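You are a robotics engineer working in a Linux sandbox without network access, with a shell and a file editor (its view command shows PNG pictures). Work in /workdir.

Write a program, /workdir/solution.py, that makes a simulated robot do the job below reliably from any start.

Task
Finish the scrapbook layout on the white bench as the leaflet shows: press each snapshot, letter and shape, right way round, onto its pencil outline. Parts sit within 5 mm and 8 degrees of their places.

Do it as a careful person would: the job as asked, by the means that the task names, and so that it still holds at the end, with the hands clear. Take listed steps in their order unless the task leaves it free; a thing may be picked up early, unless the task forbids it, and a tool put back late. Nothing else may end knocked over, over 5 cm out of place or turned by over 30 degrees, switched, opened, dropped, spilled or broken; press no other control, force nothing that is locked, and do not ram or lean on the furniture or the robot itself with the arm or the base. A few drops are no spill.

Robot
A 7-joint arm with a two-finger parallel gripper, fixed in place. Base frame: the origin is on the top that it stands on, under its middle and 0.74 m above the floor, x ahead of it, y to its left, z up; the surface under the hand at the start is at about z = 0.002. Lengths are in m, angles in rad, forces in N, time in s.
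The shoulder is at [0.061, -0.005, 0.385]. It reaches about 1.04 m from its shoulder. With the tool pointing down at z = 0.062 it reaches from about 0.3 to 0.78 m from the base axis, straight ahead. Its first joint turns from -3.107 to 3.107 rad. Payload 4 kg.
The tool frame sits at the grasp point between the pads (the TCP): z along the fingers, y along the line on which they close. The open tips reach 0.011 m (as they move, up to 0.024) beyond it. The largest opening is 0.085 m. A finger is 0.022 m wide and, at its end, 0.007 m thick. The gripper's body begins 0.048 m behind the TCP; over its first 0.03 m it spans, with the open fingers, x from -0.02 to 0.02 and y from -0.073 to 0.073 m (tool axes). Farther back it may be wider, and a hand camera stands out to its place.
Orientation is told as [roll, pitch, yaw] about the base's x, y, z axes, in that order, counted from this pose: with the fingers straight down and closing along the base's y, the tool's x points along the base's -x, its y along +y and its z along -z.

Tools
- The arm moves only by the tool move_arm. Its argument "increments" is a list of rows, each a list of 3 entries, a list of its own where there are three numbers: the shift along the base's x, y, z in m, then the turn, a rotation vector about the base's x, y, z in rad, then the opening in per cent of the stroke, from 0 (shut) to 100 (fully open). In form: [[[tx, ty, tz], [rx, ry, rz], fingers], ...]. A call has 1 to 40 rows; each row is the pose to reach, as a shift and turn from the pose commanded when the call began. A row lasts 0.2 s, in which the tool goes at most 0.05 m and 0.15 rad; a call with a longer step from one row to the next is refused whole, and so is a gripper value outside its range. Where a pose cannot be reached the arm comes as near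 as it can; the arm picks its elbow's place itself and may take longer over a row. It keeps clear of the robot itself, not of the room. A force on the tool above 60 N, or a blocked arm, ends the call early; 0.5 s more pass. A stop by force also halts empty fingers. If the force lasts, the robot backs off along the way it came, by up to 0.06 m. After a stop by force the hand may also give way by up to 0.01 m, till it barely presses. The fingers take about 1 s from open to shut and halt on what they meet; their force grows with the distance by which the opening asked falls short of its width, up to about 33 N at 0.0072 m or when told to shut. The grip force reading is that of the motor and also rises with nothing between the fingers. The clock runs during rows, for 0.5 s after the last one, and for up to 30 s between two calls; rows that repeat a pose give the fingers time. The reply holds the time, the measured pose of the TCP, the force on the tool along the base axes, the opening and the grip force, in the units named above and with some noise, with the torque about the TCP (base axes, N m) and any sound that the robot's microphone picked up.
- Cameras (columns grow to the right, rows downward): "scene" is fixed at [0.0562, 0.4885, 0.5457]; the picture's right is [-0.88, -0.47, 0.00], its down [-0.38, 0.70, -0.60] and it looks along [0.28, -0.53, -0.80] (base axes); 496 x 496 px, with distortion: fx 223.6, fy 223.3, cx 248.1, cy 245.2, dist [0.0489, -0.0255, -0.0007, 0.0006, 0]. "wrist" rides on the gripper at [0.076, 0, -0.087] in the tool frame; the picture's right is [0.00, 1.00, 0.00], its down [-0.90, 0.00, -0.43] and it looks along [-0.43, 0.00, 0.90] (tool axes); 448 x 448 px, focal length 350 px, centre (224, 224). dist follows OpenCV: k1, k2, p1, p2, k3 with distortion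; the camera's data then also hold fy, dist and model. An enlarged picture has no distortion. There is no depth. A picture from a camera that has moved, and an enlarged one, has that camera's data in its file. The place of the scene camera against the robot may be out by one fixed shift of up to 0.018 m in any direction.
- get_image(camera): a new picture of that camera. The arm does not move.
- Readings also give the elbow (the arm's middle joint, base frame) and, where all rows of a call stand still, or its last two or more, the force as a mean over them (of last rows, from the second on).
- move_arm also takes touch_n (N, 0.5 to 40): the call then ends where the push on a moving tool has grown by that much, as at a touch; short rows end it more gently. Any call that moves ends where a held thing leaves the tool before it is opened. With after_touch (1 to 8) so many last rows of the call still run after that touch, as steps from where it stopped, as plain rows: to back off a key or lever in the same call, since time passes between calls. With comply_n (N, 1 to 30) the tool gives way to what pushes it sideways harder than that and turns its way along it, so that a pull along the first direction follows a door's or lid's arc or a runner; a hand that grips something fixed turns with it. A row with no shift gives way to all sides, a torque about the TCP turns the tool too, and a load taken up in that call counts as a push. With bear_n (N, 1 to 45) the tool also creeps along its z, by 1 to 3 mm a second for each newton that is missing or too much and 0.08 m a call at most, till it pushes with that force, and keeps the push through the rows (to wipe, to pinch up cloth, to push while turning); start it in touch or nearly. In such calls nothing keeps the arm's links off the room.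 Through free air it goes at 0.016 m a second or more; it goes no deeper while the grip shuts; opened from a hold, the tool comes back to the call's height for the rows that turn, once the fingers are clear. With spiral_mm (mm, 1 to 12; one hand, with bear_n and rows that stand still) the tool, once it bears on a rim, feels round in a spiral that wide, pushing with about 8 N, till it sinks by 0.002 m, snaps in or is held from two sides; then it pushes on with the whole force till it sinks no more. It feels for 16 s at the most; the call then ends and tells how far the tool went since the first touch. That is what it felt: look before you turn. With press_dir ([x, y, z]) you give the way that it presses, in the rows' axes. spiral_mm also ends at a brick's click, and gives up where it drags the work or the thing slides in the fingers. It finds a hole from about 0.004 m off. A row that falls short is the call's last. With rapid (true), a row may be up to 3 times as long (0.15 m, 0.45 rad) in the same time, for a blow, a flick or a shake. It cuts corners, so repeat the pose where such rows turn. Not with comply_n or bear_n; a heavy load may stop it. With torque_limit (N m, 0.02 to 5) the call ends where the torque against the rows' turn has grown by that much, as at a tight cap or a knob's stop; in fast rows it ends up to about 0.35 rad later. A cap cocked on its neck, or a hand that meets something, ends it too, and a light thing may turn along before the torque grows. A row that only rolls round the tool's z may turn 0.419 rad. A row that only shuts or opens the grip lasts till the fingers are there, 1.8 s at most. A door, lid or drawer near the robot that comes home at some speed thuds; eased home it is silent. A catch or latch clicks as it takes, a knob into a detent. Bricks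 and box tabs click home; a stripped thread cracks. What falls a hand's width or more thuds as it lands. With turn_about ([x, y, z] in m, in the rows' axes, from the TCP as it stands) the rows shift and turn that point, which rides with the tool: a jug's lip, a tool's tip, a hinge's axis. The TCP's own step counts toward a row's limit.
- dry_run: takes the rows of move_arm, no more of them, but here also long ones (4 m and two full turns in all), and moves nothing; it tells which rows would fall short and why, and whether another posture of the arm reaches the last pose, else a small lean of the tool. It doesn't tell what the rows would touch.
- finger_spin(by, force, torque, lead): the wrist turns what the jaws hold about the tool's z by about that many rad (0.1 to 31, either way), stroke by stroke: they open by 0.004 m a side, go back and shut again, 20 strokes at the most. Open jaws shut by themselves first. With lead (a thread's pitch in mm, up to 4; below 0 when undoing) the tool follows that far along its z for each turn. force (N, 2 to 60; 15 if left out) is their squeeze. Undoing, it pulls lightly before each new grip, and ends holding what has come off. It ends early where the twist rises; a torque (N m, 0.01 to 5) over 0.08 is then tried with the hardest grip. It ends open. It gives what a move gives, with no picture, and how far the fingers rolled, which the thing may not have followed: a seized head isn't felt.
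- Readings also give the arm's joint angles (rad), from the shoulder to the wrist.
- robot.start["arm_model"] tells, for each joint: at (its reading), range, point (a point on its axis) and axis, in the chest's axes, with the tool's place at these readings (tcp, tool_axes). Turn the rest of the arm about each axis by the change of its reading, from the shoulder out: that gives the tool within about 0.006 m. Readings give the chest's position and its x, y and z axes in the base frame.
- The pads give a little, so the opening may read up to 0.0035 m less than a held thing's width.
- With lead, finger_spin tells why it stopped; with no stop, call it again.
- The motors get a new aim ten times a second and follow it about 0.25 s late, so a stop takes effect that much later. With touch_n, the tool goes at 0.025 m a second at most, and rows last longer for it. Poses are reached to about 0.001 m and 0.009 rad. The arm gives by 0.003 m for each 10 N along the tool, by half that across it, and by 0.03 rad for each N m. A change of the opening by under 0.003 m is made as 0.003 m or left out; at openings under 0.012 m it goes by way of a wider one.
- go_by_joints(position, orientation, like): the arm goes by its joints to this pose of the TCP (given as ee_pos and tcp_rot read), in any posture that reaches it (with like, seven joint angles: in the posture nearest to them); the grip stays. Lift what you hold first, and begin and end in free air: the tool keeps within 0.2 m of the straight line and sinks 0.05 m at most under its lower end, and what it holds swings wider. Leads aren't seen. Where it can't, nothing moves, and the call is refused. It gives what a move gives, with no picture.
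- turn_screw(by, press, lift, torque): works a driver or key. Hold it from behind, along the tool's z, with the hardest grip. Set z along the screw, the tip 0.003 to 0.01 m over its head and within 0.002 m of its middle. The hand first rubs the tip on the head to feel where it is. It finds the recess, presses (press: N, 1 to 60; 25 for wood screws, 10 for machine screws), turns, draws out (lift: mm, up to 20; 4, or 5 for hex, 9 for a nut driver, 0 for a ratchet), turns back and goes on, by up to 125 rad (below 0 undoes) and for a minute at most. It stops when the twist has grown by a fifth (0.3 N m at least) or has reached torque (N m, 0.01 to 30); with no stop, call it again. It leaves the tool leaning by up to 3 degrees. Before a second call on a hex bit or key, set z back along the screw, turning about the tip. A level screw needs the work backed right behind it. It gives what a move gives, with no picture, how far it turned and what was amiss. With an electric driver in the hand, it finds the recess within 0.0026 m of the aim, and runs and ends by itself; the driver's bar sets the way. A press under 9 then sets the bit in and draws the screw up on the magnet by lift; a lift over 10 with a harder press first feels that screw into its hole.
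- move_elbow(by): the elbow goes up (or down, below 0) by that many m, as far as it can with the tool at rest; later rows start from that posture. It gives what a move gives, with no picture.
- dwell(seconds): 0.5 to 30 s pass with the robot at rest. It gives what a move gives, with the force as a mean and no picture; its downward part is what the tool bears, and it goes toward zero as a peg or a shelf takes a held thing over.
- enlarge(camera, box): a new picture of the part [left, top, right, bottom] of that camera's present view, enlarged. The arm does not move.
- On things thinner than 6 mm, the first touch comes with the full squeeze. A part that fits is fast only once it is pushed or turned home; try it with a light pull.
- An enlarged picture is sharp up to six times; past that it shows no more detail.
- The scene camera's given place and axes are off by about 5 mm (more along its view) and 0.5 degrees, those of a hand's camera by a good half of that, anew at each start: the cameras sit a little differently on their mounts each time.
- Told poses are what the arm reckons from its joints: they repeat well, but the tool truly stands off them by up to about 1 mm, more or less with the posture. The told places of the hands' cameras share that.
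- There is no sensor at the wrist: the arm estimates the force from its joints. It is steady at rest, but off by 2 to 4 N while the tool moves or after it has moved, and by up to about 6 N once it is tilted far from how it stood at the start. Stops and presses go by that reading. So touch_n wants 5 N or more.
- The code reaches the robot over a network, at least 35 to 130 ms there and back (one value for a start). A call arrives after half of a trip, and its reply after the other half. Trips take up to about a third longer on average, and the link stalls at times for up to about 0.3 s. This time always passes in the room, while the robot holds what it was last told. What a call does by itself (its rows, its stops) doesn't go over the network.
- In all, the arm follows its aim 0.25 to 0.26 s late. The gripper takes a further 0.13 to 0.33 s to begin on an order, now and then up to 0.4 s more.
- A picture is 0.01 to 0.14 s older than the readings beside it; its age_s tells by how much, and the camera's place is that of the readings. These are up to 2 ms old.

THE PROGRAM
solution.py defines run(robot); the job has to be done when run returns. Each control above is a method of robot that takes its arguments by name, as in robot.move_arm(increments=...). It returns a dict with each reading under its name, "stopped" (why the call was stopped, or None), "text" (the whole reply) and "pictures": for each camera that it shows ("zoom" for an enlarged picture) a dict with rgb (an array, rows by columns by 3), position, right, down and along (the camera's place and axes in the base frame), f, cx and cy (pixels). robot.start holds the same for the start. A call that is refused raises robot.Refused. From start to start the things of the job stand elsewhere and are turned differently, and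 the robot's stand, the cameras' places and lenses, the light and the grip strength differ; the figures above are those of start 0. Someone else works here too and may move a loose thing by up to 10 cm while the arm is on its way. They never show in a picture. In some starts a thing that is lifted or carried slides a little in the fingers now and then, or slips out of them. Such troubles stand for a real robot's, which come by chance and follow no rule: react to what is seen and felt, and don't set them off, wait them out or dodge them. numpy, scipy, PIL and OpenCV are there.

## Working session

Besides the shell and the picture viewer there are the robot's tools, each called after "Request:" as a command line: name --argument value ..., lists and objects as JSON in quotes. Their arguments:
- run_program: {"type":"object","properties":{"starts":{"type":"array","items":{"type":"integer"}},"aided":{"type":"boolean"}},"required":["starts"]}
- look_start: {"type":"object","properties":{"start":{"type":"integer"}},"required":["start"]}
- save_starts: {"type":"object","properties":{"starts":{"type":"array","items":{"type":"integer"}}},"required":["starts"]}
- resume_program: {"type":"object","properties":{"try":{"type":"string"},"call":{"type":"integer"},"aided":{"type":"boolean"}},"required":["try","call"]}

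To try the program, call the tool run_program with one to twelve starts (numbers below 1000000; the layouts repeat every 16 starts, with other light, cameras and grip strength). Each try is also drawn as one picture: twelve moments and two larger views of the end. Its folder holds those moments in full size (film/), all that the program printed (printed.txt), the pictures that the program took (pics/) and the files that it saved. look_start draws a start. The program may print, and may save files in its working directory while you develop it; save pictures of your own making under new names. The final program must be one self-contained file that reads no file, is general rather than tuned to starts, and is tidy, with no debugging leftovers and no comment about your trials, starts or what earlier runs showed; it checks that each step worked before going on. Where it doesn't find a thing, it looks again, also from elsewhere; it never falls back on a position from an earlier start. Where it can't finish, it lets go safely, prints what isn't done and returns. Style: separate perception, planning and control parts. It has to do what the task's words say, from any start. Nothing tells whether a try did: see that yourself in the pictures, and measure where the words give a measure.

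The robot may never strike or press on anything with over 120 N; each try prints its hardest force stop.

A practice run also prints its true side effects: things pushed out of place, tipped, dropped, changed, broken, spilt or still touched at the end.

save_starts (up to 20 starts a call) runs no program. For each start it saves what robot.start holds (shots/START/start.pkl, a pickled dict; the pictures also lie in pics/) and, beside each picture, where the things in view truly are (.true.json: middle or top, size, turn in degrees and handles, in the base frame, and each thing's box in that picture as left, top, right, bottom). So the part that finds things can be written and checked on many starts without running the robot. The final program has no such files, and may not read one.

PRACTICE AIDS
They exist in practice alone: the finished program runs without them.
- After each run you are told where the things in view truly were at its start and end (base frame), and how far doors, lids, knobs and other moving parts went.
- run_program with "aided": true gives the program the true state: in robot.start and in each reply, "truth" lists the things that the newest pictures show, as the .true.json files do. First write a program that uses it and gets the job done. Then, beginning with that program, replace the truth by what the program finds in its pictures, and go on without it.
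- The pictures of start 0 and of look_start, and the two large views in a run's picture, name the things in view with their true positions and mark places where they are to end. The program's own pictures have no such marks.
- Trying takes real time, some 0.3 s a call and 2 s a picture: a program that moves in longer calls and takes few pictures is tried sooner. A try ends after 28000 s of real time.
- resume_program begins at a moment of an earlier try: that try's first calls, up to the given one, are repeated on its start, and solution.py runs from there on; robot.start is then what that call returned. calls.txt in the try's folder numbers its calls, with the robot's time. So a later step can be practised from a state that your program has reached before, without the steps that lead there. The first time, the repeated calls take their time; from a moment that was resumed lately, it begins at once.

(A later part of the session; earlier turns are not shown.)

```bash
cd /workdir && cat src/c_planning.py
```

```text
# ======================================================================================
# Planning
# ======================================================================================

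STROKE = 0.085                                  # the gripper's largest opening
FINGER_WIDTH, FINGER_THICKNESS = 22 * MM, 8 * MM
FINGER_GAP = 6 * MM                             # between an open finger and the part
BLOCK_HEIGHT = 8 * MM                           # of the small blocks on which the parts are set out
CARRY_HEIGHT = 26 * MM                          # of a carried part's foot, and of the fingertips, over the sheet
SWING_HEIGHT = 40 * MM                          # of the fingertips over the sheet, where the arm goes by its joints
ELBOW_ROOM = 0.095                              # between the elbow's centre and a wall, with its swivel
CLOSE_LOOK = 0.055                              # how far the hand backs off from a part to see it
ASTRAY = (8 * MM, 3 * MM, np.radians(15))       # a part that is further off its outline is in the way of others
PUSH_LENGTHS = (0.015, 0.025, 0.04, 0.055, 0.07, 0.09)
LEANS = (0.0, 0.1, 0.2, 0.3, 0.4, 0.5, 0.6, 0.7, 0.8, -0.1, -0.2, -0.3)

# In the tool frame: the camera, a line of sight clear of the fingers, the wrist's centre, and balls round the hand.
CAMERA, SIGHT, WRIST = np.array([0.076, 0, -0.087]), np.array([-0.32, 0, 0.947]), np.array([0, 0, -0.31])
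HAND_BALLS = np.array([[0, side * 0.03, 0.01, 0.016] for side in (-1, 1)]
                      + [[0, side * 0.048, depth, 0.02] for side in (-1, 1) for depth in (-0.045, -0.075)]
                      + [[0.082, side * 0.033, -0.098, 0.022] for side in (-1, 0, 1)]
                      + [[0, 0, depth, 0.048] for depth in (-0.11, -0.17, -0.24, -0.31)])

# A way to hold a part: the hand's yaw is the part's plus `twist`, and the fingertips are `tip` over its foot.
Hold = namedtuple("Hold", "grip twist lean tip")
# A way to move a part: the hold, and the whole turns that the hand adds on the way.
Plan = namedtuple("Plan", "hold extra_turn")
# A push from the side: where the shut fingertips come down, and the hand's first and last pose.
Push = namedtuple("Push", "point first last")


def lifted(hand, height):
    return hand + np.array([0, 0, height, 0, 0])


def on_hand(hands, points):
    """Points of the tool frame in the base frame; an array (hands..., points, 3)."""
    x, y, z, yaw, lean = np.moveaxis(np.asarray(hands)[..., None], -2, 0)
    a, b, c = (np.atleast_2d(points) * [-1, 1, -1]).T
    ahead, up = a * np.cos(lean) + c * np.sin(lean), c * np.cos(lean) - a * np.sin(lean)
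    return np.stack([x + ahead * np.cos(yaw) - b * np.sin(yaw), y + ahead * np.sin(yaw) + b * np.cos(yaw), z + up], -1)


def hand_with(tool_point, point, yaw, lean):
    """The hand's pose that puts a point of the tool frame on a point of the base frame."""
    return np.append(point[:3] - on_hand(np.array([0, 0, 0, yaw, lean]), tool_point)[0], [yaw, lean])


def backed_off(hand, distance):
    return np.append(on_hand(hand, [0, 0, -distance])[0], hand[3:])


def lowest_corner(opening, lean):
    """The fingertips' lowest point in the tool frame.  They swing forward on their links as they shut."""
    link, hinge = 0.0572, 0.006
    swing = np.sqrt(link ** 2 - (opening / 2 - hinge) ** 2) - np.sqrt(link ** 2 - (STROKE / 2 - hinge) ** 2)
    return np.array([-np.sign(lean) * FINGER_WIDTH / 2, 0, 0.0113 + swing])


def reaching(point, yaw, lean, opening, height):
    """The hand's pose whose fingertips reach down to a point, with their pads centred on it a little higher up."""
    slant = max(abs(lean), 0.01)
    behind = height * np.tan(slant)             # how far a pad reaches from its lowest corner, at that height
    ahead = min(height / np.tan(slant), FINGER_WIDTH / np.cos(slant) - behind)
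    corner = point + np.append(turned([np.sign(lean) * (ahead - behind) / 2, 0], yaw), 0)
    return hand_with(lowest_corner(opening, lean), corner, yaw, lean)


def gripping(part, pose, hold):
    """The hand's pose that holds a part at a pose."""
    tips = to_base(raised(pose, hold.tip - part.thickness), hold.grip.centre)
    return reaching(tips, pose[3] + hold.twist, hold.lean, hold.grip.width, 3 * MM - hold.tip)


def poking(point, yaw, lean):
    """The hand's pose whose shut fingertips just touch a point."""
    return hand_with(lowest_corner(0, lean), point, yaw, lean)


def aligned(hand, part, held, goal):
    """The hand's pose that brings a held part over its goal, at the same height."""
    turn = wrapped(goal[3] - held[3])
    turn *= abs(turn) > part.turn_doubt
    return np.concatenate([goal[:2] + turned(hand[:2] - held[:2], turn), hand[2:] + [0, turn, 0]])


def is_near(pose, goal, limits):
    """Whether a flat thing is within limits of a goal: sideways, in height (0.02 m from its middle), and in turn."""
    error = pose - goal
    height = abs(error[2]) + 0.02 * np.linalg.norm(error[4:])
    return np.less([np.linalg.norm(error[:2]), height, abs(wrapped(error[3]))], limits).all()


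def outline_pose(sheet, part):
    """The pose of a part that lies on its outline."""
    return level_pose(to_base(raised(sheet, part.thickness), part.place), sheet[3])


def ending(pose, goal, plan):
    """The goal, with its yaw counted on from the part's present one as the plan turns it."""
    return level_pose(goal, pose[3] + wrapped(goal[3] - pose[3]) + plan.extra_turn)


def wrist_roll(hands, shoulder):
    """Roughly the angle of the arm's last joint."""
    x, y, _ = np.moveaxis(on_hand(hands, WRIST)[..., 0, :] - shoulder, -1, 0)
    return hands[..., 3] + np.pi - np.arctan2(y, x)


def lean_cost(lean):
    """Upright fingers work best, and those that lean toward the camera hide what they hold."""
    return np.maximum(lean, -3 * lean)


def slope_under(pose, grip):
    """The difference in height between the two places where the fingers meet a part."""
    return grip.width * abs(axes_of(pose)[2, :2] @ turned([1, 0], grip.angle))


def best_tip(pose, grip, lean):
    """The fingertips' height over a part's foot.  Upright, they let it touch down first; leaning, they need depth."""
    return 0.5 * MM - 3.5 * MM * abs(lean) - slope_under(pose, grip) / 2


def filled(ring):
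    """Points on the border of an area about the origin, and within it."""
    return border_points([ring, 0.6 * ring, 0.2 * ring], 3 * MM)[0]


def finger_room(pose, grip, level, obstacles):
    """How far the open fingers stay from the obstacles (points x, y, top) that rise above a level."""
    along, across = abs(turned(to_local(pose, obstacles[obstacles[:, 2] > level]) - grip.centre, -grip.angle)).T
    half = (FINGER_GAP + FINGER_THICKNESS) / 2
    return np.maximum(abs(along - grip.width / 2 - half) - half, across - FINGER_WIDTH / 2).min(initial=1.0)


class Linkage:
    """The arm's joints, from the model that the robot gives of itself."""

    def __init__(self, start):
        model, chest = start["arm_model"], np.array(start["chest position"])
        self.at, self.limits = np.array(model["at"]), np.array(model["range"]).T
        self.points, self.axes = chest + model["point"], np.array(model["axis"])
        self.tcp, self.tool_axes = chest + model["tcp"], np.transpose(model["tool_axes"])
        self.shoulder = self.points[1]
        self.upper_arm, self.forearm = np.linalg.norm(np.diff(self.points[[1, 3, 5]], axis=0), axis=1)

    def elbow(self, wrists):
        """Where the elbow stands, high over the line from the shoulder to the wrist's centre."""
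        span = np.linalg.norm(wrists - self.shoulder, axis=-1, keepdims=True)
        ahead = (wrists - self.shoulder) / span
        up = ([0, 0, 1] - ahead * ahead[..., 2:]) / np.sqrt(1.000001 - ahead[..., 2:] ** 2)
        along = np.clip((self.upper_arm ** 2 - self.forearm ** 2 + span ** 2) / (2 * span), 0, self.upper_arm)
        return self.shoulder + along * ahead + np.sqrt(self.upper_arm ** 2 - along ** 2) * up

    def tool(self, postures):
        """The TCP's places and the tool's rotations for rows of joint angles."""
        place, rotation = self.tcp, Rotation.from_matrix(self.tool_axes)
        for joint in reversed(range(len(self.at))):
            turn = Rotation.from_rotvec((postures[:, joint, None] - self.at[joint]) * self.axes[joint])
            place, rotation = turn.apply(place - self.points[joint]) + self.points[joint], turn * rotation
        return place, rotation

    def posture(self, hand):
        """Joint angles for a hand pose, with the elbow high and the forearm little twisted."""
        wanted = Rotation.from_euler("ZY", [hand[3], hand[4] + np.pi])

        def residuals(angles):
            place, rotation = self.tool(angles[None])
            return np.concatenate([5 * (place[0] - hand[:3]), (rotation * wanted.inv()).as_rotvec()[0],
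                                   [0.06 * angles[2], 0.015 * angles[4]]])

        roll = wrist_roll(hand, self.shoulder)
        lower, upper = self.limits[0] + 0.02, self.limits[1] - 0.02
        guess = np.clip([hand[3] + np.pi - roll, 0.7, 0, 2.0, 0, 0.45, roll], lower + 0.01, upper - 0.01)
        return least_squares(residuals, guess, bounds=(lower, upper), ftol=1e-4).x


class Bench:
    """What is known of the bench: the sheet, where each part was last seen, and the room for the hand."""

    def __init__(self, linkage, scene_camera):
        self.linkage, self.shoulder = linkage, linkage.shoulder
        self.scene_camera = np.array(scene_camera)
        self.sheet = None
        self.poses = {}
        self.blocks = []
        self.felt = []

    def goal(self, part):
        return outline_pose(self.sheet, part)

    def in_front_of_leaflet(self, point):
        u, v = to_local(self.sheet, point)
        return v < 0.215 or abs(u) > 0.4

    def floor(self, point):
        """The height of the bare sheet, mat or bench top at a point."""
        if self.sheet is None:
            return 0.0
        u, v = abs(to_local(self.sheet, point))
        return self.sheet[2] - (0 if max(u, v) < 0.1524 else MM if u < 0.41 and v < 0.165 else 4 * MM)

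    def on_floor(self, part, pose):
        """The pose that a part would have here if it lay flat on the sheet, the mat or the bench."""
        return level_pose([*pose[:2], self.floor(pose) + part.thickness], pose[3])

    def lies_flat(self, part, pose):
        return pose[2] + 0.02 * np.linalg.norm(pose[4:]) < self.on_floor(part, pose)[2] + 3 * MM

    def settled(self, part, pose):
        """A measured pose, made exact in its height and tilt if the part lies level on the floor or on a block."""
        flat = self.on_floor(part, pose)
        if self.lies_flat(part, pose):
            return flat
        on_block = raised(flat, BLOCK_HEIGHT)
        is_over_block = any(np.linalg.norm(block[:, :2].mean(axis=0) - pose[:2]) < 8 * MM for block in self.blocks)
        return on_block if is_over_block and is_near(pose, on_block, (MM, 6 * MM, 0.01)) else pose

    def note(self, part, pose):
        """Record a part's pose, unless no part can lie like that; whether it was recorded."""
        if not -4 * MM < pose[2] - self.on_floor(part, pose)[2] < 25 * MM:
            return False
        self.poses[part] = self.settled(part, pose)
        return True

    def note_blocks(self):
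        """Parts that lie high at first rest on small blocks, which stay behind."""
        for part, pose in self.poses.items():
            if not self.lies_flat(part, pose):
                top = raised(self.on_floor(part, pose), BLOCK_HEIGHT - part.thickness)
                self.blocks.append(to_base(top, filled(box(-0.5, -0.5, 0.5, 0.5) * part.block)))
                self.poses[part] = self.settled(part, pose)

    def note_felt(self, part, grip, height):
        """Something unseen stands up to a height under one of the open fingers."""
        aside = turned([grip.width / 2 + FINGER_GAP, 0], grip.angle)
        fingers = to_base(self.poses[part], grip.centre + [aside, -aside])
        self.felt += [np.append(finger[:2], height) for finger in fingers]

    def obstacles(self, but):
        """Points (x, y, top) on everything on the bench but one part."""
        bracket = border_points([box(153, 125, 159, 159)], 3 * MM)[0]
        brackets = np.vstack([leg * [u, v] for leg in (bracket, bracket[:, ::-1]) for u in (-1, 1) for v in (-1, 1)])
        parts = [to_base(pose, filled(part.rim)) for part, pose in self.poses.items() if part is not but]
        return np.vstack([to_base(raised(self.sheet, 5 * MM), brackets), *self.blocks, *self.felt, *parts])

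    def neighbours(self, part):
        """The other parts that a part may touch."""
        return [other for other, pose in self.poses.items() if other is not part
                and np.linalg.norm((pose - self.poses[part])[:2]) < part.radius + other.radius + 0.01]

    def strays_at_outline(self, part):
        """The parts that are off their own outlines and lie on this part's, or too near it for the fingers."""
        zone = (hull(part.rim, 15) / MM).astype(np.float32)

        def is_in_zone(other):
            rim = to_local(self.goal(part), to_base(self.poses[other], hull(other.rim, 0.5))) / MM
            return cv2.intersectConvexConvex(zone, rim.astype(np.float32))[0] > 0
        return [other for other, pose in self.poses.items()
                if other is not part and not is_near(pose, self.goal(other), ASTRAY) and is_in_zone(other)]

    def intrusion(self, centres):
        """By how much (m) the arm enters the things around the bench, with the hand's balls at these centres."""
        x, y, z = np.moveaxis(centres, -1, 0)
        depths = [np.minimum.reduce([0.13 - x, y + 0.12, 0.24 - y, 0.10 - z]),          # the robot's stand
                  0.06 - np.hypot(x + 0.07, y - 0.18),                                  # and its mast
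                  0.05 - np.linalg.norm(centres - self.scene_camera, axis=-1)]
        elbow_depth = 0.0
        if self.sheet is not None:
            (u, v), height = np.moveaxis(to_local(self.sheet, centres), -1, 0), z - self.sheet[2]
            leaflet = np.minimum.reduce([0.89 * (v - 0.16) - 0.45 * height, 0.28 - height, 0.32 - abs(u)])
            depths += [leaflet, self.depth_in_walls(centres)]
            elbow_depth = self.depth_in_walls(self.linkage.elbow(centres[..., -1, :])) + ELBOW_ROOM
        return np.maximum((depths + HAND_BALLS[:, 3]).max(axis=-1), 0).sum(axis=0) + np.maximum(elbow_depth, 0)

    def depth_in_walls(self, points):
        """The bench stands in a corner, with one wall to the right of the sheet and one behind the leaflet."""
        return (to_local(self.sheet, points) - [0.53, 0.37]).max(axis=-1)

    def strain(self, hands):
        """By how much (m) hand poses break the arm's limits or enter the things around; 0 if they are fine."""
        span = np.linalg.norm(on_hand(hands, WRIST)[..., 0, :] - self.shoulder, axis=-1)
        breaches = [0.252 - span, span - 0.70, 0.1 * (abs(wrist_roll(hands, self.shoulder)) - 3.0)]
        return np.maximum(breaches, 0).sum(axis=0) + self.intrusion(on_hand(hands, HAND_BALLS[:, :3]))

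    def effort(self, hands, now):
        """A cost for hand poses: breaches, a wound-up wrist, and the turn from the present pose."""
        wound = np.maximum(abs(wrist_roll(hands, self.shoulder)) - 1.8, 0)
        return 1000 * self.strain(hands) + 0.6 * wound ** 2 + 0.06 * abs(hands[..., 3] - now[3])

    def route(self, start, end):
        """Hand poses from one to another: a straight line, bowed outward or upward where it has to be."""
        share = np.linspace(0, 1, 31)[:, None]
        line = start + share * (end - start)
        outward = on_hand(line[len(line) // 2], WRIST)[0, :2] - self.shoulder[:2]
        bows = np.array([[*(out * outward / np.linalg.norm(outward)), up, 0, 0]
                         for out in 0.02 * np.arange(-6, 13) for up in (0, 0.02, 0.04, 0.08, 0.12, 0.2)])
        paths = line + np.sin(np.pi * share) * bows[:, None]
        costs = 1000 * self.strain(paths).mean(axis=1) + np.linalg.norm(bows * [1, 1, 3, 0, 0], axis=1)
        return paths[costs.argmin()]

    def swing_strain(self, first, last):
        """The strain on a straight way in joint space: it is to keep clear, high, and near the straight line."""
        places, rotations = self.linkage.tool(np.linspace(first, last, 40))
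        centres = places[:, None] + HAND_BALLS[:, :3] @ rotations.as_matrix().transpose(0, 2, 1)
        breaches = [self.floor(places[0]) + 0.8 * SWING_HEIGHT - (centres[..., 2] - HAND_BALLS[:, 3]).min(axis=1),
                    min(places[0, 2], places[-1, 2]) - 0.04 - places[:, 2],
                    np.linalg.norm(places - np.linspace(places[0], places[-1], 40), axis=1) - 0.17]
        return (np.maximum(breaches, 0).sum(axis=0) + self.intrusion(centres)).max()

    def swings(self, posture, start, end):
        """Postures that take the empty hand from one pose to another, by way of high places where need be."""
        last = self.linkage.posture(end)
        if self.swing_strain(posture, last) == 0:
            return [last]
        hub = np.array([0.4, 0.1, 0.3]) if self.sheet is None else raised(self.sheet, 0.2)[:3]
        stops = [self.linkage.posture(hand) for hand in (lifted(start, 0.07), np.append(hub, [start[3], 0]),
                                                         np.append(hub, [end[3], 0]), lifted(end, 0.07))]

        def cost(way):
            legs = list(zip([posture] + way, way))
            return sum(1000 * self.swing_strain(*leg) + abs(leg[1] - leg[0]).max() + 0.3 for leg in legs)
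        return min((list(by) + [last] for count in range(5) for by in itertools.combinations(stops, count)), key=cost)

    def viewpoint(self, point, distance, now, other_yaw=None, other_camera=None):
        """A hand pose that sees a point steeply from a distance; if asked, unlike in its yaw or its camera's place."""
        hands = np.array([hand_with(CAMERA + distance * SIGHT, point, yaw, lean)
                          for yaw in np.arange(-9, 3, 0.2) for lean in LEANS])
        costs = self.effort(hands, now) + 2 * (hands[:, 4] - 0.3) ** 2
        if other_yaw is not None:
            costs += 5 * np.maximum(2.2 - abs(wrapped(hands[:, 3] - other_yaw)), 0)
        if other_camera is not None:
            baselines = np.linalg.norm((on_hand(hands, CAMERA)[:, 0] - other_camera)[:, :2], axis=1)
            costs += 50 * np.maximum(0.17 - baselines, 0)
        return hands[costs.argmin()]

    def touch_pose(self, point, now):
        """A hand pose that touches a point with the shut fingertips, leaning as little as may be."""
        hands = np.array([poking(point, yaw, lean) for yaw in now[3] + np.arange(-30, 31) / 5 for lean in LEANS])
        costs = self.effort(hands, now) + 1000 * self.strain(lifted(hands, 0.025))
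        return hands[np.argmin(costs + lean_cost(hands[:, 4]) + 0.5 * abs(hands[:, 3] - now[3]))]

    def carrying(self, part, pose, hold):
        """The hand's pose that holds a part over a pose, at the height for carrying."""
        level = max(self.sheet[2] + CARRY_HEIGHT + part.thickness - min(hold.tip, 0), pose[2] + 0.012)
        return gripping(part, raised(pose, level - pose[2]), hold)

    def tip_and_room(self, part, pose, grip, obstacles):
        """How low the fingertips can take a part at a pose, and the room that they then have (3 mm is ample)."""
        foot = to_base(pose, grip.centre)[2] - part.thickness
        tips = np.linspace(best_tip(pose, grip, max(LEANS)), 2 * MM, 6)
        tips = np.maximum(tips, self.floor(pose) + 0.4 * MM - foot)
        rooms = [min(finger_room(pose, grip, foot + tip - MM, obstacles), 3 * MM) for tip in tips]
        return tips[np.argmax(rooms)], max(rooms)

    def room(self, part, pose, obstacles):
        return max(self.tip_and_room(part, pose, grip, obstacles)[1] for grip in part.grips)

    def is_hemmed_in(self, part):
        return self.room(part, self.poses[part], self.obstacles(but=part)) < 0

    def cost_of_sliding(self, part, shift, obstacles):
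        """A slide is to be short, not uphill, to run into nothing, and to end on the mat with room for the fingers."""
        pose = self.poses[part]
        covered = np.array([(abs(to_local(pose, obstacles - share * shift)) < part.rim.max(axis=0)).all(axis=1)
                            for share in np.linspace(0, 1, 12)])
        end = pose + np.append(shift, np.zeros(3))
        end = end if covered[-1].any() else self.on_floor(part, end)
        front = part.radius * shift / np.linalg.norm(shift)
        climb = max(0.0, self.floor(end[:3] + front) - self.floor(pose[:3] + front), -front @ axes_of(pose)[:, 2] * 3)
        off_mat = np.maximum(abs(to_local(self.sheet, end)) - [0.37, 0.125], 0).sum()
        run_over = ((covered.any(axis=0) & ~covered[0]) | covered[-1]).sum()
        return (30 * np.linalg.norm(shift) + 0.2 * run_over
                + (climb + 0.2 * off_mat - self.room(part, end, obstacles)) / MM)

    def push_lanes(self, part):
        """Ways to push a part along its axes or the sheet's: a cost, and the shut fingertips' first and last place."""
        pose, obstacles, run_up = self.poses[part], self.obstacles(but=part), FINGER_THICKNESS + 4 * MM
        askew = wrapped(self.sheet[3] - pose[3], TURN / 4)
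        angles = np.add.outer([0, askew] if abs(askew) > 0.15 else [0], TURN / 4 * np.arange(4)).ravel()
        for angle, aside, length in itertools.product(angles, (0, -0.01, 0.01), PUSH_LENGTHS):
            edge = to_base(pose, turned([turned(part.rim, -angle)[:, 0].min(), aside], angle))
            ahead = np.append(turned([1, 0], pose[3] + angle), 0)
            ends = edge + np.outer([-run_up, length - FINGER_THICKNESS], ahead)
            along, across = turned((obstacles - edge)[:, :2], -pose[3] - angle).T
            in_lane = (abs(across) < FINGER_WIDTH / 2 + MM) & (along > -run_up - FINGER_THICKNESS) & (along < length)
            floor = max(self.floor(end) for end in ends)
            ends[:, 2] = level = obstacles[in_lane, 2].max(initial=floor) + MM
            if level < edge[2] - 2 * MM:
                cost = self.cost_of_sliding(part, length * ahead, obstacles)
                yield cost + 50 * abs(aside) + 300 * (level - floor), ends

    def push(self, part, now, tried):
        """The push that best brings a part into the open and is unlike those tried, or None."""
        lanes = [(cost + sum(4 for push in tried if np.linalg.norm(push.point - ends[0]) < 7 * MM), ends)
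                 for cost, ends in self.push_lanes(part)]
        options = []
        for cost, ends in sorted(lanes, key=lambda lane: lane[0])[:12]:
            bearing = np.arctan2(*(ends[1] - ends[0])[1::-1])
            for yaw, lean in itertools.product(bearing + np.pi * np.arange(-3.5, 2), LEANS):
                hands = np.array([reaching(end, yaw, lean, 0, 3 * MM) for end in ends])
                if self.strain(np.vstack([hands, lifted(hands, 0.025)])).max() < 2 * MM:
                    options.append((cost + lean_cost(lean) + self.effort(hands, now).max(), Push(ends[0], *hands)))
        return min(options, key=lambda option: option[0], default=(0, None))[1]

    def plans(self, part, goal, now, failed=()):
        """The ways to move a part to a goal that the arm can reach and the fingers have room for, best first."""
        pose, obstacles, ranked = self.poses[part], self.obstacles(but=part), []
        for grip in part.grips:
            tip, room = self.tip_and_room(part, pose, grip, obstacles)
            room = min(room, self.tip_and_room(part, goal, grip, obstacles)[1])
            if room < -MM:
                continue
            drawback = grip.penalty + 1.5 - room / (2 * MM) + slope_under(pose, grip) / (8 * MM)
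            twists = wrapped(pose[3] + grip.angle - np.pi / 2) - pose[3] + np.pi * np.arange(-3, 2)
            for twist, lean, extra_turn in itertools.product(twists, LEANS, (0, -TURN, TURN)):
                plan = Plan(Hold(grip, twist, lean, max(tip, best_tip(pose, grip, lean))), extra_turn)
                hands = [hand for end in (pose, ending(pose, goal, plan))
                         for hand in (gripping(part, end, plan.hold), self.carrying(part, end, plan.hold))]
                hands = np.array(hands + [backed_off(hands[0], CLOSE_LOOK)])
                if self.strain(hands).max() < 2 * MM:
                    cost = drawback + lean_cost(lean) + self.effort(hands, now).max()
                    cost += sum(0.2 + 0.5 * (hold.lean == lean) for hold in failed
                                if hold.grip is grip and abs(hold.twist - twist) < 0.1)
                    ranked.append((cost + 0.2 * abs(extra_turn), plan))
        return [plan for _, plan in sorted(ranked, key=lambda entry: entry[0])]

    def whole_path(self, part, goal, plan):
        """The hand's way from taking a part to setting it down."""
        ends = self.poses[part], ending(self.poses[part], goal, plan)
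        low = [gripping(part, end, plan.hold) for end in ends]
        return np.vstack([low[0], self.route(*[self.carrying(part, end, plan.hold) for end in ends]), low[1]])

    def free_spots(self, part):
        """Upright poses for a part on the mat beside the sheet, clear of everything, the nearest first."""
        obstacles = self.obstacles(but=part)
        spots = [level_pose(to_base(raised(self.sheet, part.thickness - MM), [side * u, v]), self.sheet[3])
                 for side in (-1, 1) for u in np.arange(0.20, 0.37, 0.02) for v in np.arange(-0.12, 0.11, 0.02)]
        room = [np.linalg.norm(obstacles[:, :2] - spot[:2], axis=1).min() - part.radius for spot in spots]
        ranked = sorted(zip(room, spots), key=lambda entry: np.linalg.norm((entry[1] - self.poses[part])[:2])
                        - 30 * min(entry[0], 12 * MM))
        return [spot for space, spot in ranked if space > 0]
```

```bash
cd /workdir && cat src/d_control.py
```

```text
# ======================================================================================
# Control
# ======================================================================================

class Arm:
    """Moves the hand along paths and works the fingers.  `hand` is the pose that was last commanded."""

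    ROW_TURN = 0.11
    ROWS_PER_CALL = 24          # so that no call turns by half a turn

    def __init__(self, robot):
        self.robot = robot
        self.reading = robot.start
        self.linkage = Linkage(robot.start)
        self.opening = STROKE
        self.hand, self.roll = self.measured()

    def measured(self):
        """The hand's pose, its yaw counted as the last joint is wound, and its stray roll."""
        roll, lean, yaw = self.reading["tcp_rot"]
        hand = np.array([*self.reading["ee_pos"], yaw, lean])
        hand[3] += TURN * np.round((self.posture[6] - wrist_roll(hand, self.linkage.shoulder)) / TURN)
        return hand, roll

    @property
    def posture(self):
        return np.array(self.reading["joint angles"])

    @property
    def upward_force(self):
        return self.reading["ft_force"][2]

    @property
    def width(self):
        return self.reading["gripper_width"]

    @property
    def grip_force(self):
        return self.reading["grasp_force"]

    @property
    def tip_height(self):
        return on_hand(self.hand, lowest_corner(self.width, self.hand[4]))[0, 2]

    @property
    def is_gripping(self):
        return self.grip_force > 0.7 and self.width > 0.015

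    def _rows(self, hands):
        now = Rotation.from_euler("ZYX", [*self.hand[3:], self.roll])
        return [[(hand[:3] - self.hand[:3]).tolist(),
                 (Rotation.from_euler("ZY", hand[3:]) * now.inv()).as_rotvec().tolist(),
                 100 * self.opening / STROKE] for hand in hands]

    def _spaced(self, path, step):
        """Poses along a path from the present one, a row apart."""
        path = np.vstack([self.hand, path])
        legs = np.diff(path, axis=0)
        lengths = np.maximum(np.linalg.norm(legs[:, :3], axis=1) / step,
                             np.linalg.norm(legs[:, 3:], axis=1) / self.ROW_TURN)
        marks = np.append(0, np.cumsum(lengths + 1e-9))
        stops = np.linspace(0, marks[-1], int(np.ceil(marks[-1])) + 1)[1:]
        return np.column_stack([np.interp(stops, marks, column) for column in path.T])

    def _send(self, hands, **options):
        """Run one call; the setback that ended it early, if any."""
        try:
            self.reading = self.robot.move_arm(increments=self._rows(hands), **options)
        except self.robot.Refused as refusal:
            raise Setback(f"a move was refused: {refusal}") from refusal
        measured, roll = self.measured()
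        error = measured - hands[-1]
        error[3] = wrapped(error[3])
        trouble = None
        if self.reading["stopped"]:
            trouble = Setback(self.reading["stopped"])
        elif np.linalg.norm(error[:3]) > 6 * MM or abs(error[3:]).max() > 0.05:
            trouble = OutOfReach("the arm fell short of its pose")
        trust = 1.0 if trouble else 0.3
        self.hand, self.roll = hands[-1] + trust * error, trust * roll
        return trouble

    def follow(self, path, step=0.035, opening=None):
        """Move along a path of hand poses, and settle at its end."""
        self.opening = self.opening if opening is None else min(opening, STROKE)
        hands = self._spaced(path, step)
        hands = np.vstack([hands, hands[-1]])
        for chunk in np.array_split(hands, np.ceil(len(hands) / self.ROWS_PER_CALL)):
            trouble = self._send(chunk)
            if trouble:
                raise trouble

    def swing(self, postures):
        """Go by the joints through postures, as far as the robot takes them."""
        places, rotations = self.linkage.tool(np.array(postures))
        turns = (rotations * Rotation.from_euler("Y", np.pi)).as_euler("xyz")
        for posture, place, turn in zip(postures, places, turns):
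            try:
                self.reading = self.robot.go_by_joints(position=place.tolist(), orientation=turn.tolist(),
                                                       like=posture.tolist())
            except self.robot.Refused:
                return
            self.hand, self.roll = self.measured()
            if self.reading["stopped"]:
                raise Setback(self.reading["stopped"])

    def feel_towards(self, hand, force):
        """Move slowly toward a pose; True if a touch of this force ended the move."""
        return bool(self._send(self._spaced([hand], 3 * MM), touch_n=force))

    def stay(self, rows=3):
        self._send(np.tile(self.hand, (rows, 1)))

    def set_fingers(self, opening):
        """Open or close the fingers, and wait until they stand still."""
        self.opening = float(np.clip(opening, 0, STROKE))
        for _ in range(3):
            self.stay()
            if abs(self.width - self.opening) < 2.5 * MM or (self.is_gripping and self.width > self.opening):
                return

    def holds_firmly(self):
        """Wait until the force of the grip is steady; whether the fingers then hold something."""
        for _ in range(4):
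            before = self.grip_force
            self.stay()
            if abs(self.grip_force - before) < 0.6 + 0.3 * before and not self.reading["stopped"]:
                break
        return self.is_gripping

    def can_follow(self, path):
        """Whether the arm reaches every pose of a path; nothing moves."""
        hands = self._spaced(path, 0.04)
        hands = hands[np.unique(np.linspace(0, len(hands) - 1, 40).round().astype(int))]
        try:
            return "every row is in reach" in self.robot.dry_run(increments=self._rows(hands))["text"]
        except self.robot.Refused:
            return False


class Cameras:
    """Takes pictures.  The hand camera's place is reckoned from the TCP, so that it agrees with the fingers."""

    def __init__(self, robot, arm):
        self.robot, self.arm = robot, arm
        picture = robot.start["pictures"]["wrist"]
        lever = camera_axes(picture).T @ (picture["position"] - np.array(robot.start["ee_pos"]))
        self.mount = np.append(lever, np.zeros(3))

    def scene(self):
        picture = self.robot.get_image(camera="scene")["pictures"]["scene"]
        return View(picture, picture["position"])

    def hand(self):
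        picture = self.robot.get_image(camera="wrist")["pictures"]["wrist"]
        return View(picture, self.arm.reading["ee_pos"], self.mount)

    def enlarged(self, view, point, radius):
        """A new, enlarged picture of a point in the hand camera's present view."""
        size = min(view.rgb.shape[:2])
        half = int(np.clip(radius / view.pixel_size(point), size / 12, size / 2))
        column, row = np.clip(view.project(point[:3]), half, size - half).astype(int).tolist()
        reply = self.robot.enlarge(camera="wrist", box=[column - half, row - half, column + half, row + half])
        return View(reply["pictures"]["zoom"], view.anchor, self.mount)
```

```bash
cd /workdir && cat src/e_job.py
```

```text
# ======================================================================================
# The job
# ======================================================================================

GOOD = (2.5 * MM, 3 * MM, np.radians(4))        # a part that is off by more than this is laid again
ALLOWED = (4 * MM, 3 * MM, np.radians(6.5))     # the task's limits, less the doubt of the measurement
UNMOVED = (6 * MM, 3 * MM, np.radians(9))       # a part that is further than this from its last pose is looked for
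ATTEMPTS = 8                                    # for each part
TOUCH_FORCE, PRESS_FORCE = 5.0, 8.0             # N
HANGING_ROOM = 0.05                             # under the fingertips, for a part that hangs from them
OVERVIEW = 0.38                                 # the camera's distance when it looks for things

# Points of the sheet's plane to look at: the mat on either side and the sheet, then all round.
STATIONS = [(-0.28, 0), (0.28, 0), (0, 0)] + list(itertools.product((-0.4, -0.2, 0, 0.2, 0.36), (-0.1, 0.1)))


class Job:
    def __init__(self, robot):
        self.arm = Arm(robot)
        self.cameras = Cameras(robot, self.arm)
        self.bench = Bench(self.arm.linkage, robot.start["pictures"]["scene"]["position"])
        self.sheet_height = None
        self.pressed = set()
        self.failed_holds = []
        self.tried_pushes = []

    def run(self):
        """Work through the leaflet's steps, checking all that is laid after each."""
        self.retry("finding the sheet", self.find_sheet)
        self.retry("finding the parts", lambda: self.survey(PARTS))
        self.bench.note_blocks()
        due = []
        for step in STEPS:
            due += step
            for _ in range(3):
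                for part in self.unfinished(due):
                    self.retry(f"laying the {part.name}", lambda: self.lay(part))
                self.retry("checking the sheet", lambda: self.review(due))
                if not self.unfinished(due):
                    break
            else:
                raise Setback("parts keep leaving their outlines")

    def retry(self, what, action):
        """Try a step until it works.  After meeting something unknown, or failing twice, look at all parts anew."""
        in_doubt = False
        for attempt in range(ATTEMPTS):
            try:
                if in_doubt and self.bench.poses:
                    self.survey(PARTS)
                return action()
            except Setback as setback:
                print(f"While {what}: {setback}")
                self.let_go()
                in_doubt = attempt > 0 or isinstance(setback, Obstacle)
        raise Setback(f"{what} failed")

    def is_on_outline(self, part, limits):
        pose = self.bench.poses.get(part)
        return pose is not None and is_near(pose, self.bench.goal(part), limits)

    def unfinished(self, parts):
        return [part for part in parts if part not in self.pressed or not self.is_on_outline(part, ALLOWED)]

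    # ---------------------------------------------------------------- moving about

    def travel(self, hand, opening=None):
        """Take the empty hand to a pose.  Long ways go by the joints, which keeps the arm's posture sound."""
        arm = self.arm
        if (abs(hand - arm.hand) > [0.08, 0.08, 0.3, 0.3, 0.25]).any():
            self.rise(SWING_HEIGHT)
            high = lifted(hand, self.shortfall(hand, SWING_HEIGHT))
            arm.swing(self.bench.swings(arm.posture, arm.hand, high))
        arm.follow(self.bench.route(arm.hand, hand), opening=opening)

    def look_at(self, point, distance, **unlike):
        """A picture of a point, from as near to the best place for it as the arm gets."""
        with contextlib.suppress(OutOfReach):
            self.travel(self.bench.viewpoint(point, distance, self.arm.hand, **unlike), STROKE)
        return self.cameras.hand()

    def shortfall(self, hand, height):
        """How far a hand has to rise for its fingertips to be at a height over the bench."""
        return max(0.0, self.bench.floor(hand) + height - on_hand(hand, lowest_corner(0, hand[4]))[0, 2])

    def rise(self, height=CARRY_HEIGHT):
        """Bring the fingertips straight up, to pass over everything on the bench."""
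        shortfall = self.shortfall(self.arm.hand, height)
        if shortfall > MM:
            self.arm.follow([lifted(self.arm.hand, shortfall)], step=0.012)

    def lower_until_touch(self, depth, force=TOUCH_FORCE):
        """Feel the way straight down by at most `depth`; how far the hand went, or None without a touch."""
        start = self.arm.hand
        return start[2] - self.arm.hand[2] if self.arm.feel_towards(lifted(start, -depth), force) else None

    def let_go(self):
        """Set down what the fingers still hold, and free the hand."""
        try:
            if self.arm.holds_firmly():
                self.lower_until_touch(self.arm.tip_height - self.bench.sheet[2] + 3 * MM)
                self.arm.set_fingers(self.arm.width + 2 * FINGER_GAP)
            self.rise()
        except Setback as setback:
            print(f"While freeing the hand: {setback}")

    def shed(self):
        """Pinch until the fingers shut on nothing: a part that clings to one by its edge then falls off."""
        self.rise(HANGING_ROOM)
        for _ in range(3):
            self.arm.set_fingers(0)
            was_empty = self.arm.width < 2 * MM
            self.arm.set_fingers(STROKE / 2)
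            if was_empty:
                return

    def withdraw(self):
        """End with the empty hand high over the sheet."""
        self.let_go()
        if self.bench.sheet is not None:
            try:
                self.travel(self.bench.viewpoint(self.bench.sheet, OVERVIEW, self.arm.hand), STROKE)
            except Setback as setback:
                print(f"While withdrawing: {setback}")

    # ---------------------------------------------------------------- looking

    def find_sheet(self):
        """Find the sheet, feel its height, and calibrate the hand camera on it: from afar, then from close by."""
        bench, cameras = self.bench, self.cameras
        bench.sheet = self.glimpse_sheet()
        overviews = [self.view_sheet()]
        overviews.append(self.view_sheet(other_yaw=self.arm.hand[3]))
        if self.sheet_height is None:
            self.sheet_height = self.feel_sheet()
        views, poses = map(list, zip(*overviews))
        bench.sheet, cameras.mount, _ = calibrate(views, poses, self.sheet_height, cameras.mount)
        views.append(self.look_at(bench.sheet, 0.21))
        yaw = self.arm.hand[3]
        views += [self.look_at(to_base(bench.sheet, [u, 0]), 0.23, other_yaw=yaw) for u in (-0.09, 0.09)]
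        sheet, mount, discord = calibrate(views, [bench.sheet] * len(views), self.sheet_height, cameras.mount)
        if discord > 0.55:
            raise Setback("the pictures of the sheet disagree")
        bench.sheet, cameras.mount = sheet, mount

    def view_sheet(self, **unlike):
        """An overview of the sheet, and its pose there."""
        view = self.look_at(self.bench.sheet, OVERVIEW, **unlike)
        pose = measure_sheet(view, self.bench.sheet, 0.08)
        if pose is None:
            raise Setback("the hand camera does not see the sheet")
        self.bench.sheet = pose
        return view, pose

    def glimpse_sheet(self):
        """The sheet's rough pose, from the scene camera or else from the hand camera high over the bench."""
        if self.bench.sheet is None:
            score, pose = search(self.cameras.scene(), SHEET, np.array([0.3, 0, 0]), 0.55, 8 * MM, count=1)[0]
            if score > 0.6:
                return pose
        self.travel(lifted(self.arm.hand, max(0.0, 0.4 - self.arm.hand[2])))
        for bearing in (0.3, -0.2, 0.8):
            point = np.append(turned([0.34, 0], bearing), 0.0)
            pose = measure_sheet(self.look_at(point, 0.56), point, 0.25)
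            if pose is not None:
                return pose
        raise Setback("the sheet is not to be seen")

    def feel_sheet(self):
        """The sheet's height: that at which the fingertips meet it in two places."""
        heights = []
        for place in itertools.product((0.044, -0.044), (0.05, 0.02)):
            point = to_base(self.bench.sheet, place)
            touch = self.bench.touch_pose(point, self.arm.hand)
            self.travel(lifted(touch, 0.035), opening=0)
            self.arm.set_fingers(0)
            if self.lower_until_touch(0.06) is not None:
                heights.append(point[2] + self.arm.hand[2] - touch[2])
            self.arm.follow([lifted(touch, 0.035)], step=0.012)
            for pair in itertools.combinations(heights, 2):
                if np.ptp(pair) < 1.5 * MM:
                    return np.mean(pair)
        raise Setback("the fingertips do not meet the sheet")

    def survey(self, parts, hints=()):
        """Look for parts all over the bench, first at the points `hints`; those that were not found."""
        missing = list(parts)
        stations = [to_base(self.bench.sheet, station) for station in STATIONS]
        if hints:
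            stations.sort(key=lambda station: np.linalg.norm(station[:2] - hints[0][:2]))
        for point in [*hints, *stations]:
            if missing:
                found = self.find_near(missing, np.append(point[:2], self.bench.sheet[2] + 0.01))
                missing = [part for part in missing if part not in found]
        return missing

    def find_near(self, parts, point):
        """Measure those of the parts that lie round a point, from two sides; the ones that were found."""
        first = self.look_at(point, OVERVIEW)
        rough = {part: self.pick_out(first, part, point) for part in parts}
        rough = {part: glimpse for part, glimpse in rough.items() if glimpse is not None}
        if not rough:
            return []
        middle = np.mean([pose[:3] for _, pose in rough.values()], axis=0)
        second = self.look_at(middle, OVERVIEW, other_camera=first.position)
        found = []
        for part, (close, pose) in rough.items():
            again = self.magnify(second, part, level_pose(pose, pose[3]), 0.015, LOOSE)
            if again is not None and self.bench.note(part, triangulate(part, [(close, pose), again])):
                found.append(part)
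        return found

    def pick_out(self, view, part, point):
        """Search an overview for a part, and confirm it in an enlarged picture."""
        yaw = self.bench.poses.get(part, self.bench.sheet)[3]
        for score, rough in search(view, part, point, 0.19, min(part.radius / 15, 2.5 * MM)):
            if score > 0.5 and self.bench.in_front_of_leaflet(rough):
                glimpse = self.magnify(view, part, level_pose(rough, yaw), 8 * MM, LOOSE)
                if glimpse is not None:
                    return glimpse
        return None

    def magnify(self, view, part, guess, span, free):
        """An enlarged view of a part and its pose there, or None if it is not near the guess."""
        close = self.cameras.enlarged(view, guess, 1.4 * part.radius + span)
        pose = measure_part(close, part, guess, span, free)
        return None if pose is None else (close, pose)

    def locate(self, part, *hints):
        if self.survey([part], hints):
            self.bench.poses.pop(part, None)
            raise Setback(f"the {part.name} is not to be seen")

    def look_round(self, part, *hints):
        """Find a part again after a mishap, and measure the parts round it, which it may have shifted."""
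        self.locate(part, *hints)
        near = self.bench.neighbours(part)
        if near:
            self.find_near(near, self.bench.poses[part][:3])

    def is_unmoved(self, part):
        """Measure a part again from where the hand is; False if it is not about where it was."""
        last = self.bench.poses[part]
        pose = measure_part(self.cameras.hand(), part, last, 0.012, SLIDING)
        if pose is None or not is_near(pose, last, UNMOVED):
            return False
        self.bench.poses[part] = pose
        return True

    def review(self, parts):
        """Look at the whole sheet from above, and again from two sides at any part that does not seem right."""
        bench, doubtful = self.bench, list(parts)
        view = self.look_at(bench.sheet, OVERVIEW)
        sheet = measure_sheet(view, bench.sheet, 0.02)
        if sheet is not None and is_near(sheet, bench.sheet, (3 * MM, 8 * MM, 0.015)):
            doubtful = [part for part in parts if not self.seems_to_lie_at(view, part, outline_pose(sheet, part))]
        else:
            self.find_sheet()
        for part in self.survey(doubtful, [bench.sheet]):
            bench.poses.pop(part, None)

    def seems_to_lie_at(self, view, part, goal):
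        glimpse = self.magnify(view, part, goal, 8 * MM, SLIDING)
        return glimpse is not None and is_near(glimpse[1], goal, ALLOWED)

    # ---------------------------------------------------------------- handling

    def lay(self, part):
        """Bring a part onto its outline and press it there."""
        self.pressed.discard(part)
        if part not in self.bench.poses:
            self.locate(part)
        self.make_way(part)
        for limits in (GOOD, GOOD, ALLOWED):
            if not self.is_on_outline(part, limits):
                self.move(part, self.bench.goal(part))
            if self.is_on_outline(part, limits):
                self.press(part)
            if self.is_on_outline(part, limits):
                self.pressed.add(part)
                return
        raise Setback("it does not stay on its outline")

    def make_way(self, part):
        """Clear a part's outline, and bring the part where one hold reaches both it and the outline."""
        bench = self.bench
        if self.is_on_outline(part, (0.015, 1.0, TURN)) and not bench.lies_flat(part, bench.poses[part]):
            self.put_aside(part)
            self.survey(PARTS, [bench.goal(part)])
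        for other in bench.strays_at_outline(part):
            self.put_aside(other)
        if not self.is_on_outline(part, GOOD):
            self.free(part)
            if not bench.plans(part, bench.goal(part), self.arm.hand):
                self.put_aside(part)

    def put_aside(self, part):
        """Set a part down upright on a free spot of the mat."""
        self.pressed.discard(part)
        self.free(part)
        for spot in self.bench.free_spots(part)[:20]:
            if self.bench.plans(part, spot, self.arm.hand):
                return self.move(part, spot)
        raise Setback(f"there is no way to put the {part.name} aside")

    def free(self, part):
        """If the fingers have no room beside a part, push it into the open."""
        for _ in range(4):
            if not self.bench.is_hemmed_in(part):
                return
            self.push(part)
        raise Setback(f"the {part.name} stays hemmed in")

    def push(self, part):
        """Push a part from its side with the shut fingertips, and look where it and its neighbours lie."""
        arm, pose = self.arm, self.bench.poses[part]
        push = self.bench.push(part, arm.hand, self.tried_pushes)
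        if push is None:
            raise Setback(f"the fingers get at the {part.name} from no side")
        self.tried_pushes.append(push)
        self.travel(lifted(push.first, 0.03), opening=0)
        arm.set_fingers(0)
        self.lower_until_touch(0.03)
        shift = push.last - push.first
        if arm.hand[2] < push.first[2] + 2 * MM:
            arm.feel_towards(arm.hand + shift, TOUCH_FORCE + 3)
            arm.follow([arm.hand - 2 * MM * shift / np.linalg.norm(shift)])
        self.rise()
        self.look_round(part, pose[:2] + shift[:2] / 2)

    def move(self, part, goal):
        """Take a part, set it down at a goal, and look where it lies."""
        plan = self.approach(part, goal)
        source = self.bench.poses[part]
        try:
            self.grasp(part, plan.hold)
            self.carry(part, plan.hold, ending(source, goal, plan))
        except Setback:
            self.failed_holds.append(plan.hold)
            hints = [self.arm.hand, source]
            if self.arm.holds_firmly():
                self.carry(part, plan.hold, source)
                hints.reverse()
            self.shed()
            self.look_round(part, *hints)
            raise
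        self.step_back(part)

    def approach(self, part, goal):
        """Bring the open hand close over a part, in a hold that can be kept up to the goal; that plan."""
        bench = self.bench
        for _ in range(ATTEMPTS):
            expected = bench.poses[part]
            plans = bench.plans(part, goal, self.arm.hand, self.failed_holds)
            if not plans:
                raise Setback(f"the {part.name} lies where no hold reaches both it and its place")
            plan = plans[0]
            look = backed_off(gripping(part, expected, plan.hold), CLOSE_LOOK)
            opening = plan.hold.grip.width + 2 * FINGER_GAP
            self.failed_holds.append(plan.hold)
            self.travel(look, opening)
            if not self.is_unmoved(part):
                self.locate(part, expected)
                if not is_near(bench.poses[part], expected, UNMOVED):
                    self.failed_holds.pop()
                    continue
                self.travel(look, opening)
            path = bench.whole_path(part, goal, plan)
            if bench.strain(path).max() < 4 * MM and self.arm.can_follow(path):
                self.failed_holds.pop()
                return plan
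        raise Setback(f"no hold on the {part.name} can be reached")

    def grasp(self, part, hold):
        """Feel the way down on either side of a part, and close the fingers on it."""
        arm, hand = self.arm, gripping(part, self.bench.poses[part], hold)
        arm.follow([lifted(hand, 0.015 - min(hold.tip, 0))], step=0.02)
        for force in (TOUCH_FORCE + 2, TOUCH_FORCE):
            if not arm.feel_towards(hand, force) or arm.hand[2] < hand[2] + 2 * MM:
                self.close_on(part, hold.grip)
                return self.bench.felt.clear()
        self.bench.note_felt(part, hold.grip, arm.tip_height)
        raise Obstacle("the fingers met something beside it")

    def close_on(self, part, grip):
        """Close the fingers on a part: anew if they jam on it, and further if they do not hold it."""
        squeeze = part.squeeze
        for limit in (part.hardest_grip, part.hardest_grip, np.inf):
            self.arm.set_fingers(grip.width - squeeze)
            if not self.arm.holds_firmly():
                squeeze = part.squeeze + 3.5 * MM
            elif self.arm.grip_force < limit * squeeze / part.squeeze:
                return
            self.arm.set_fingers(grip.width + 2 * FINGER_GAP)
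        raise Setback("the fingers closed on nothing")

    def carry(self, part, hold, goal):
        """Carry the held part low over to a goal, line it up by sight, and set it down by touch."""
        arm, bench = self.arm, self.bench
        source = bench.poses[part]
        up, over = (bench.carrying(part, end, hold) for end in (source, goal))
        self.move_holding([lifted(arm.hand, max(0.0, up[2] - arm.hand[2]))], 0.01)
        self.move_holding(bench.route(arm.hand, over), 0.025)
        drop = over[2] - gripping(part, goal, hold)[2]
        squeezed = squashed(part, hold.grip, arm.width)
        held = measure_part(self.cameras.hand(), squeezed, raised(goal, drop), 0.015, SLIDING)
        if held is not None:
            over = aligned(arm.hand, part, held, goal)
        tips_under_foot = max(0.0, bench.floor(goal) - (goal[2] - part.thickness + hold.tip))
        self.set_down(lifted(over, tips_under_foot - drop), 4 * MM + part.radius * np.linalg.norm(source[4:]))
        arm.set_fingers(hold.grip.width + 2 * FINGER_GAP)
        bench.poses[part] = goal

    def move_holding(self, path, step):
        self.arm.follow(path, step)
        if not (self.arm.is_gripping or self.arm.holds_firmly()):
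            raise Setback("it slipped out of the fingers")

    def set_down(self, down, leeway):
        """Lower the hand until the part or the fingertips touch, which is to be at most `leeway` over a pose."""
        arm = self.arm
        arm.follow([lifted(down, max(0.018, arm.hand[2] - down[2] - 0.008)), lifted(down, leeway + 6 * MM)], step=0.01)
        for force in (TOUCH_FORCE, TOUCH_FORCE + 3):
            self.lower_until_touch(arm.hand[2] - down[2] + 3 * MM, force)
            if arm.hand[2] < down[2] + leeway:
                return
        raise Obstacle("something lies under it")

    def step_back(self, part):
        """Lift the hand off a part and look at it."""
        look = backed_off(self.arm.hand, CLOSE_LOOK)
        self.arm.follow([lifted(self.arm.hand, 0.015)], step=0.01)
        self.arm.follow([look], step=0.02, opening=part.grips[0].width + 2 * FINGER_GAP)
        if not self.is_unmoved(part):
            self.shed()
            self.look_round(part, self.bench.poses[part])

    def press(self, part):
        """Press the middle of a part down with the shut fingertips."""
        arm = self.arm
        touch = self.bench.touch_pose(self.bench.poses[part], arm.hand)
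        self.travel(lifted(touch, 0.025), opening=0)
        arm.follow([lifted(touch, 0.008)], step=0.01)
        arm.set_fingers(0)
        idle = arm.upward_force
        self.lower_until_touch(0.012)
        for _ in range(5):
            arm.follow([lifted(arm.hand, -1.5 * MM)])
            if arm.upward_force - idle > PRESS_FORCE:
                arm.stay()
                if arm.hand[2] > touch[2] + 3 * MM:
                    self.locate(part, touch)
                else:
                    self.step_back(part)
                return
        raise Setback("the fingertips do not bear on it")


def run(robot):
    job = Job(robot)
    try:
        job.run()
    except (Setback, robot.Refused) as trouble:
        print(f"Giving up: {trouble}")
    job.withdraw()
    left = ", ".join(part.name for part in job.unfinished(PARTS))
    print(f"Not done: {left}" if left else "All parts are pressed onto their outlines.")
```

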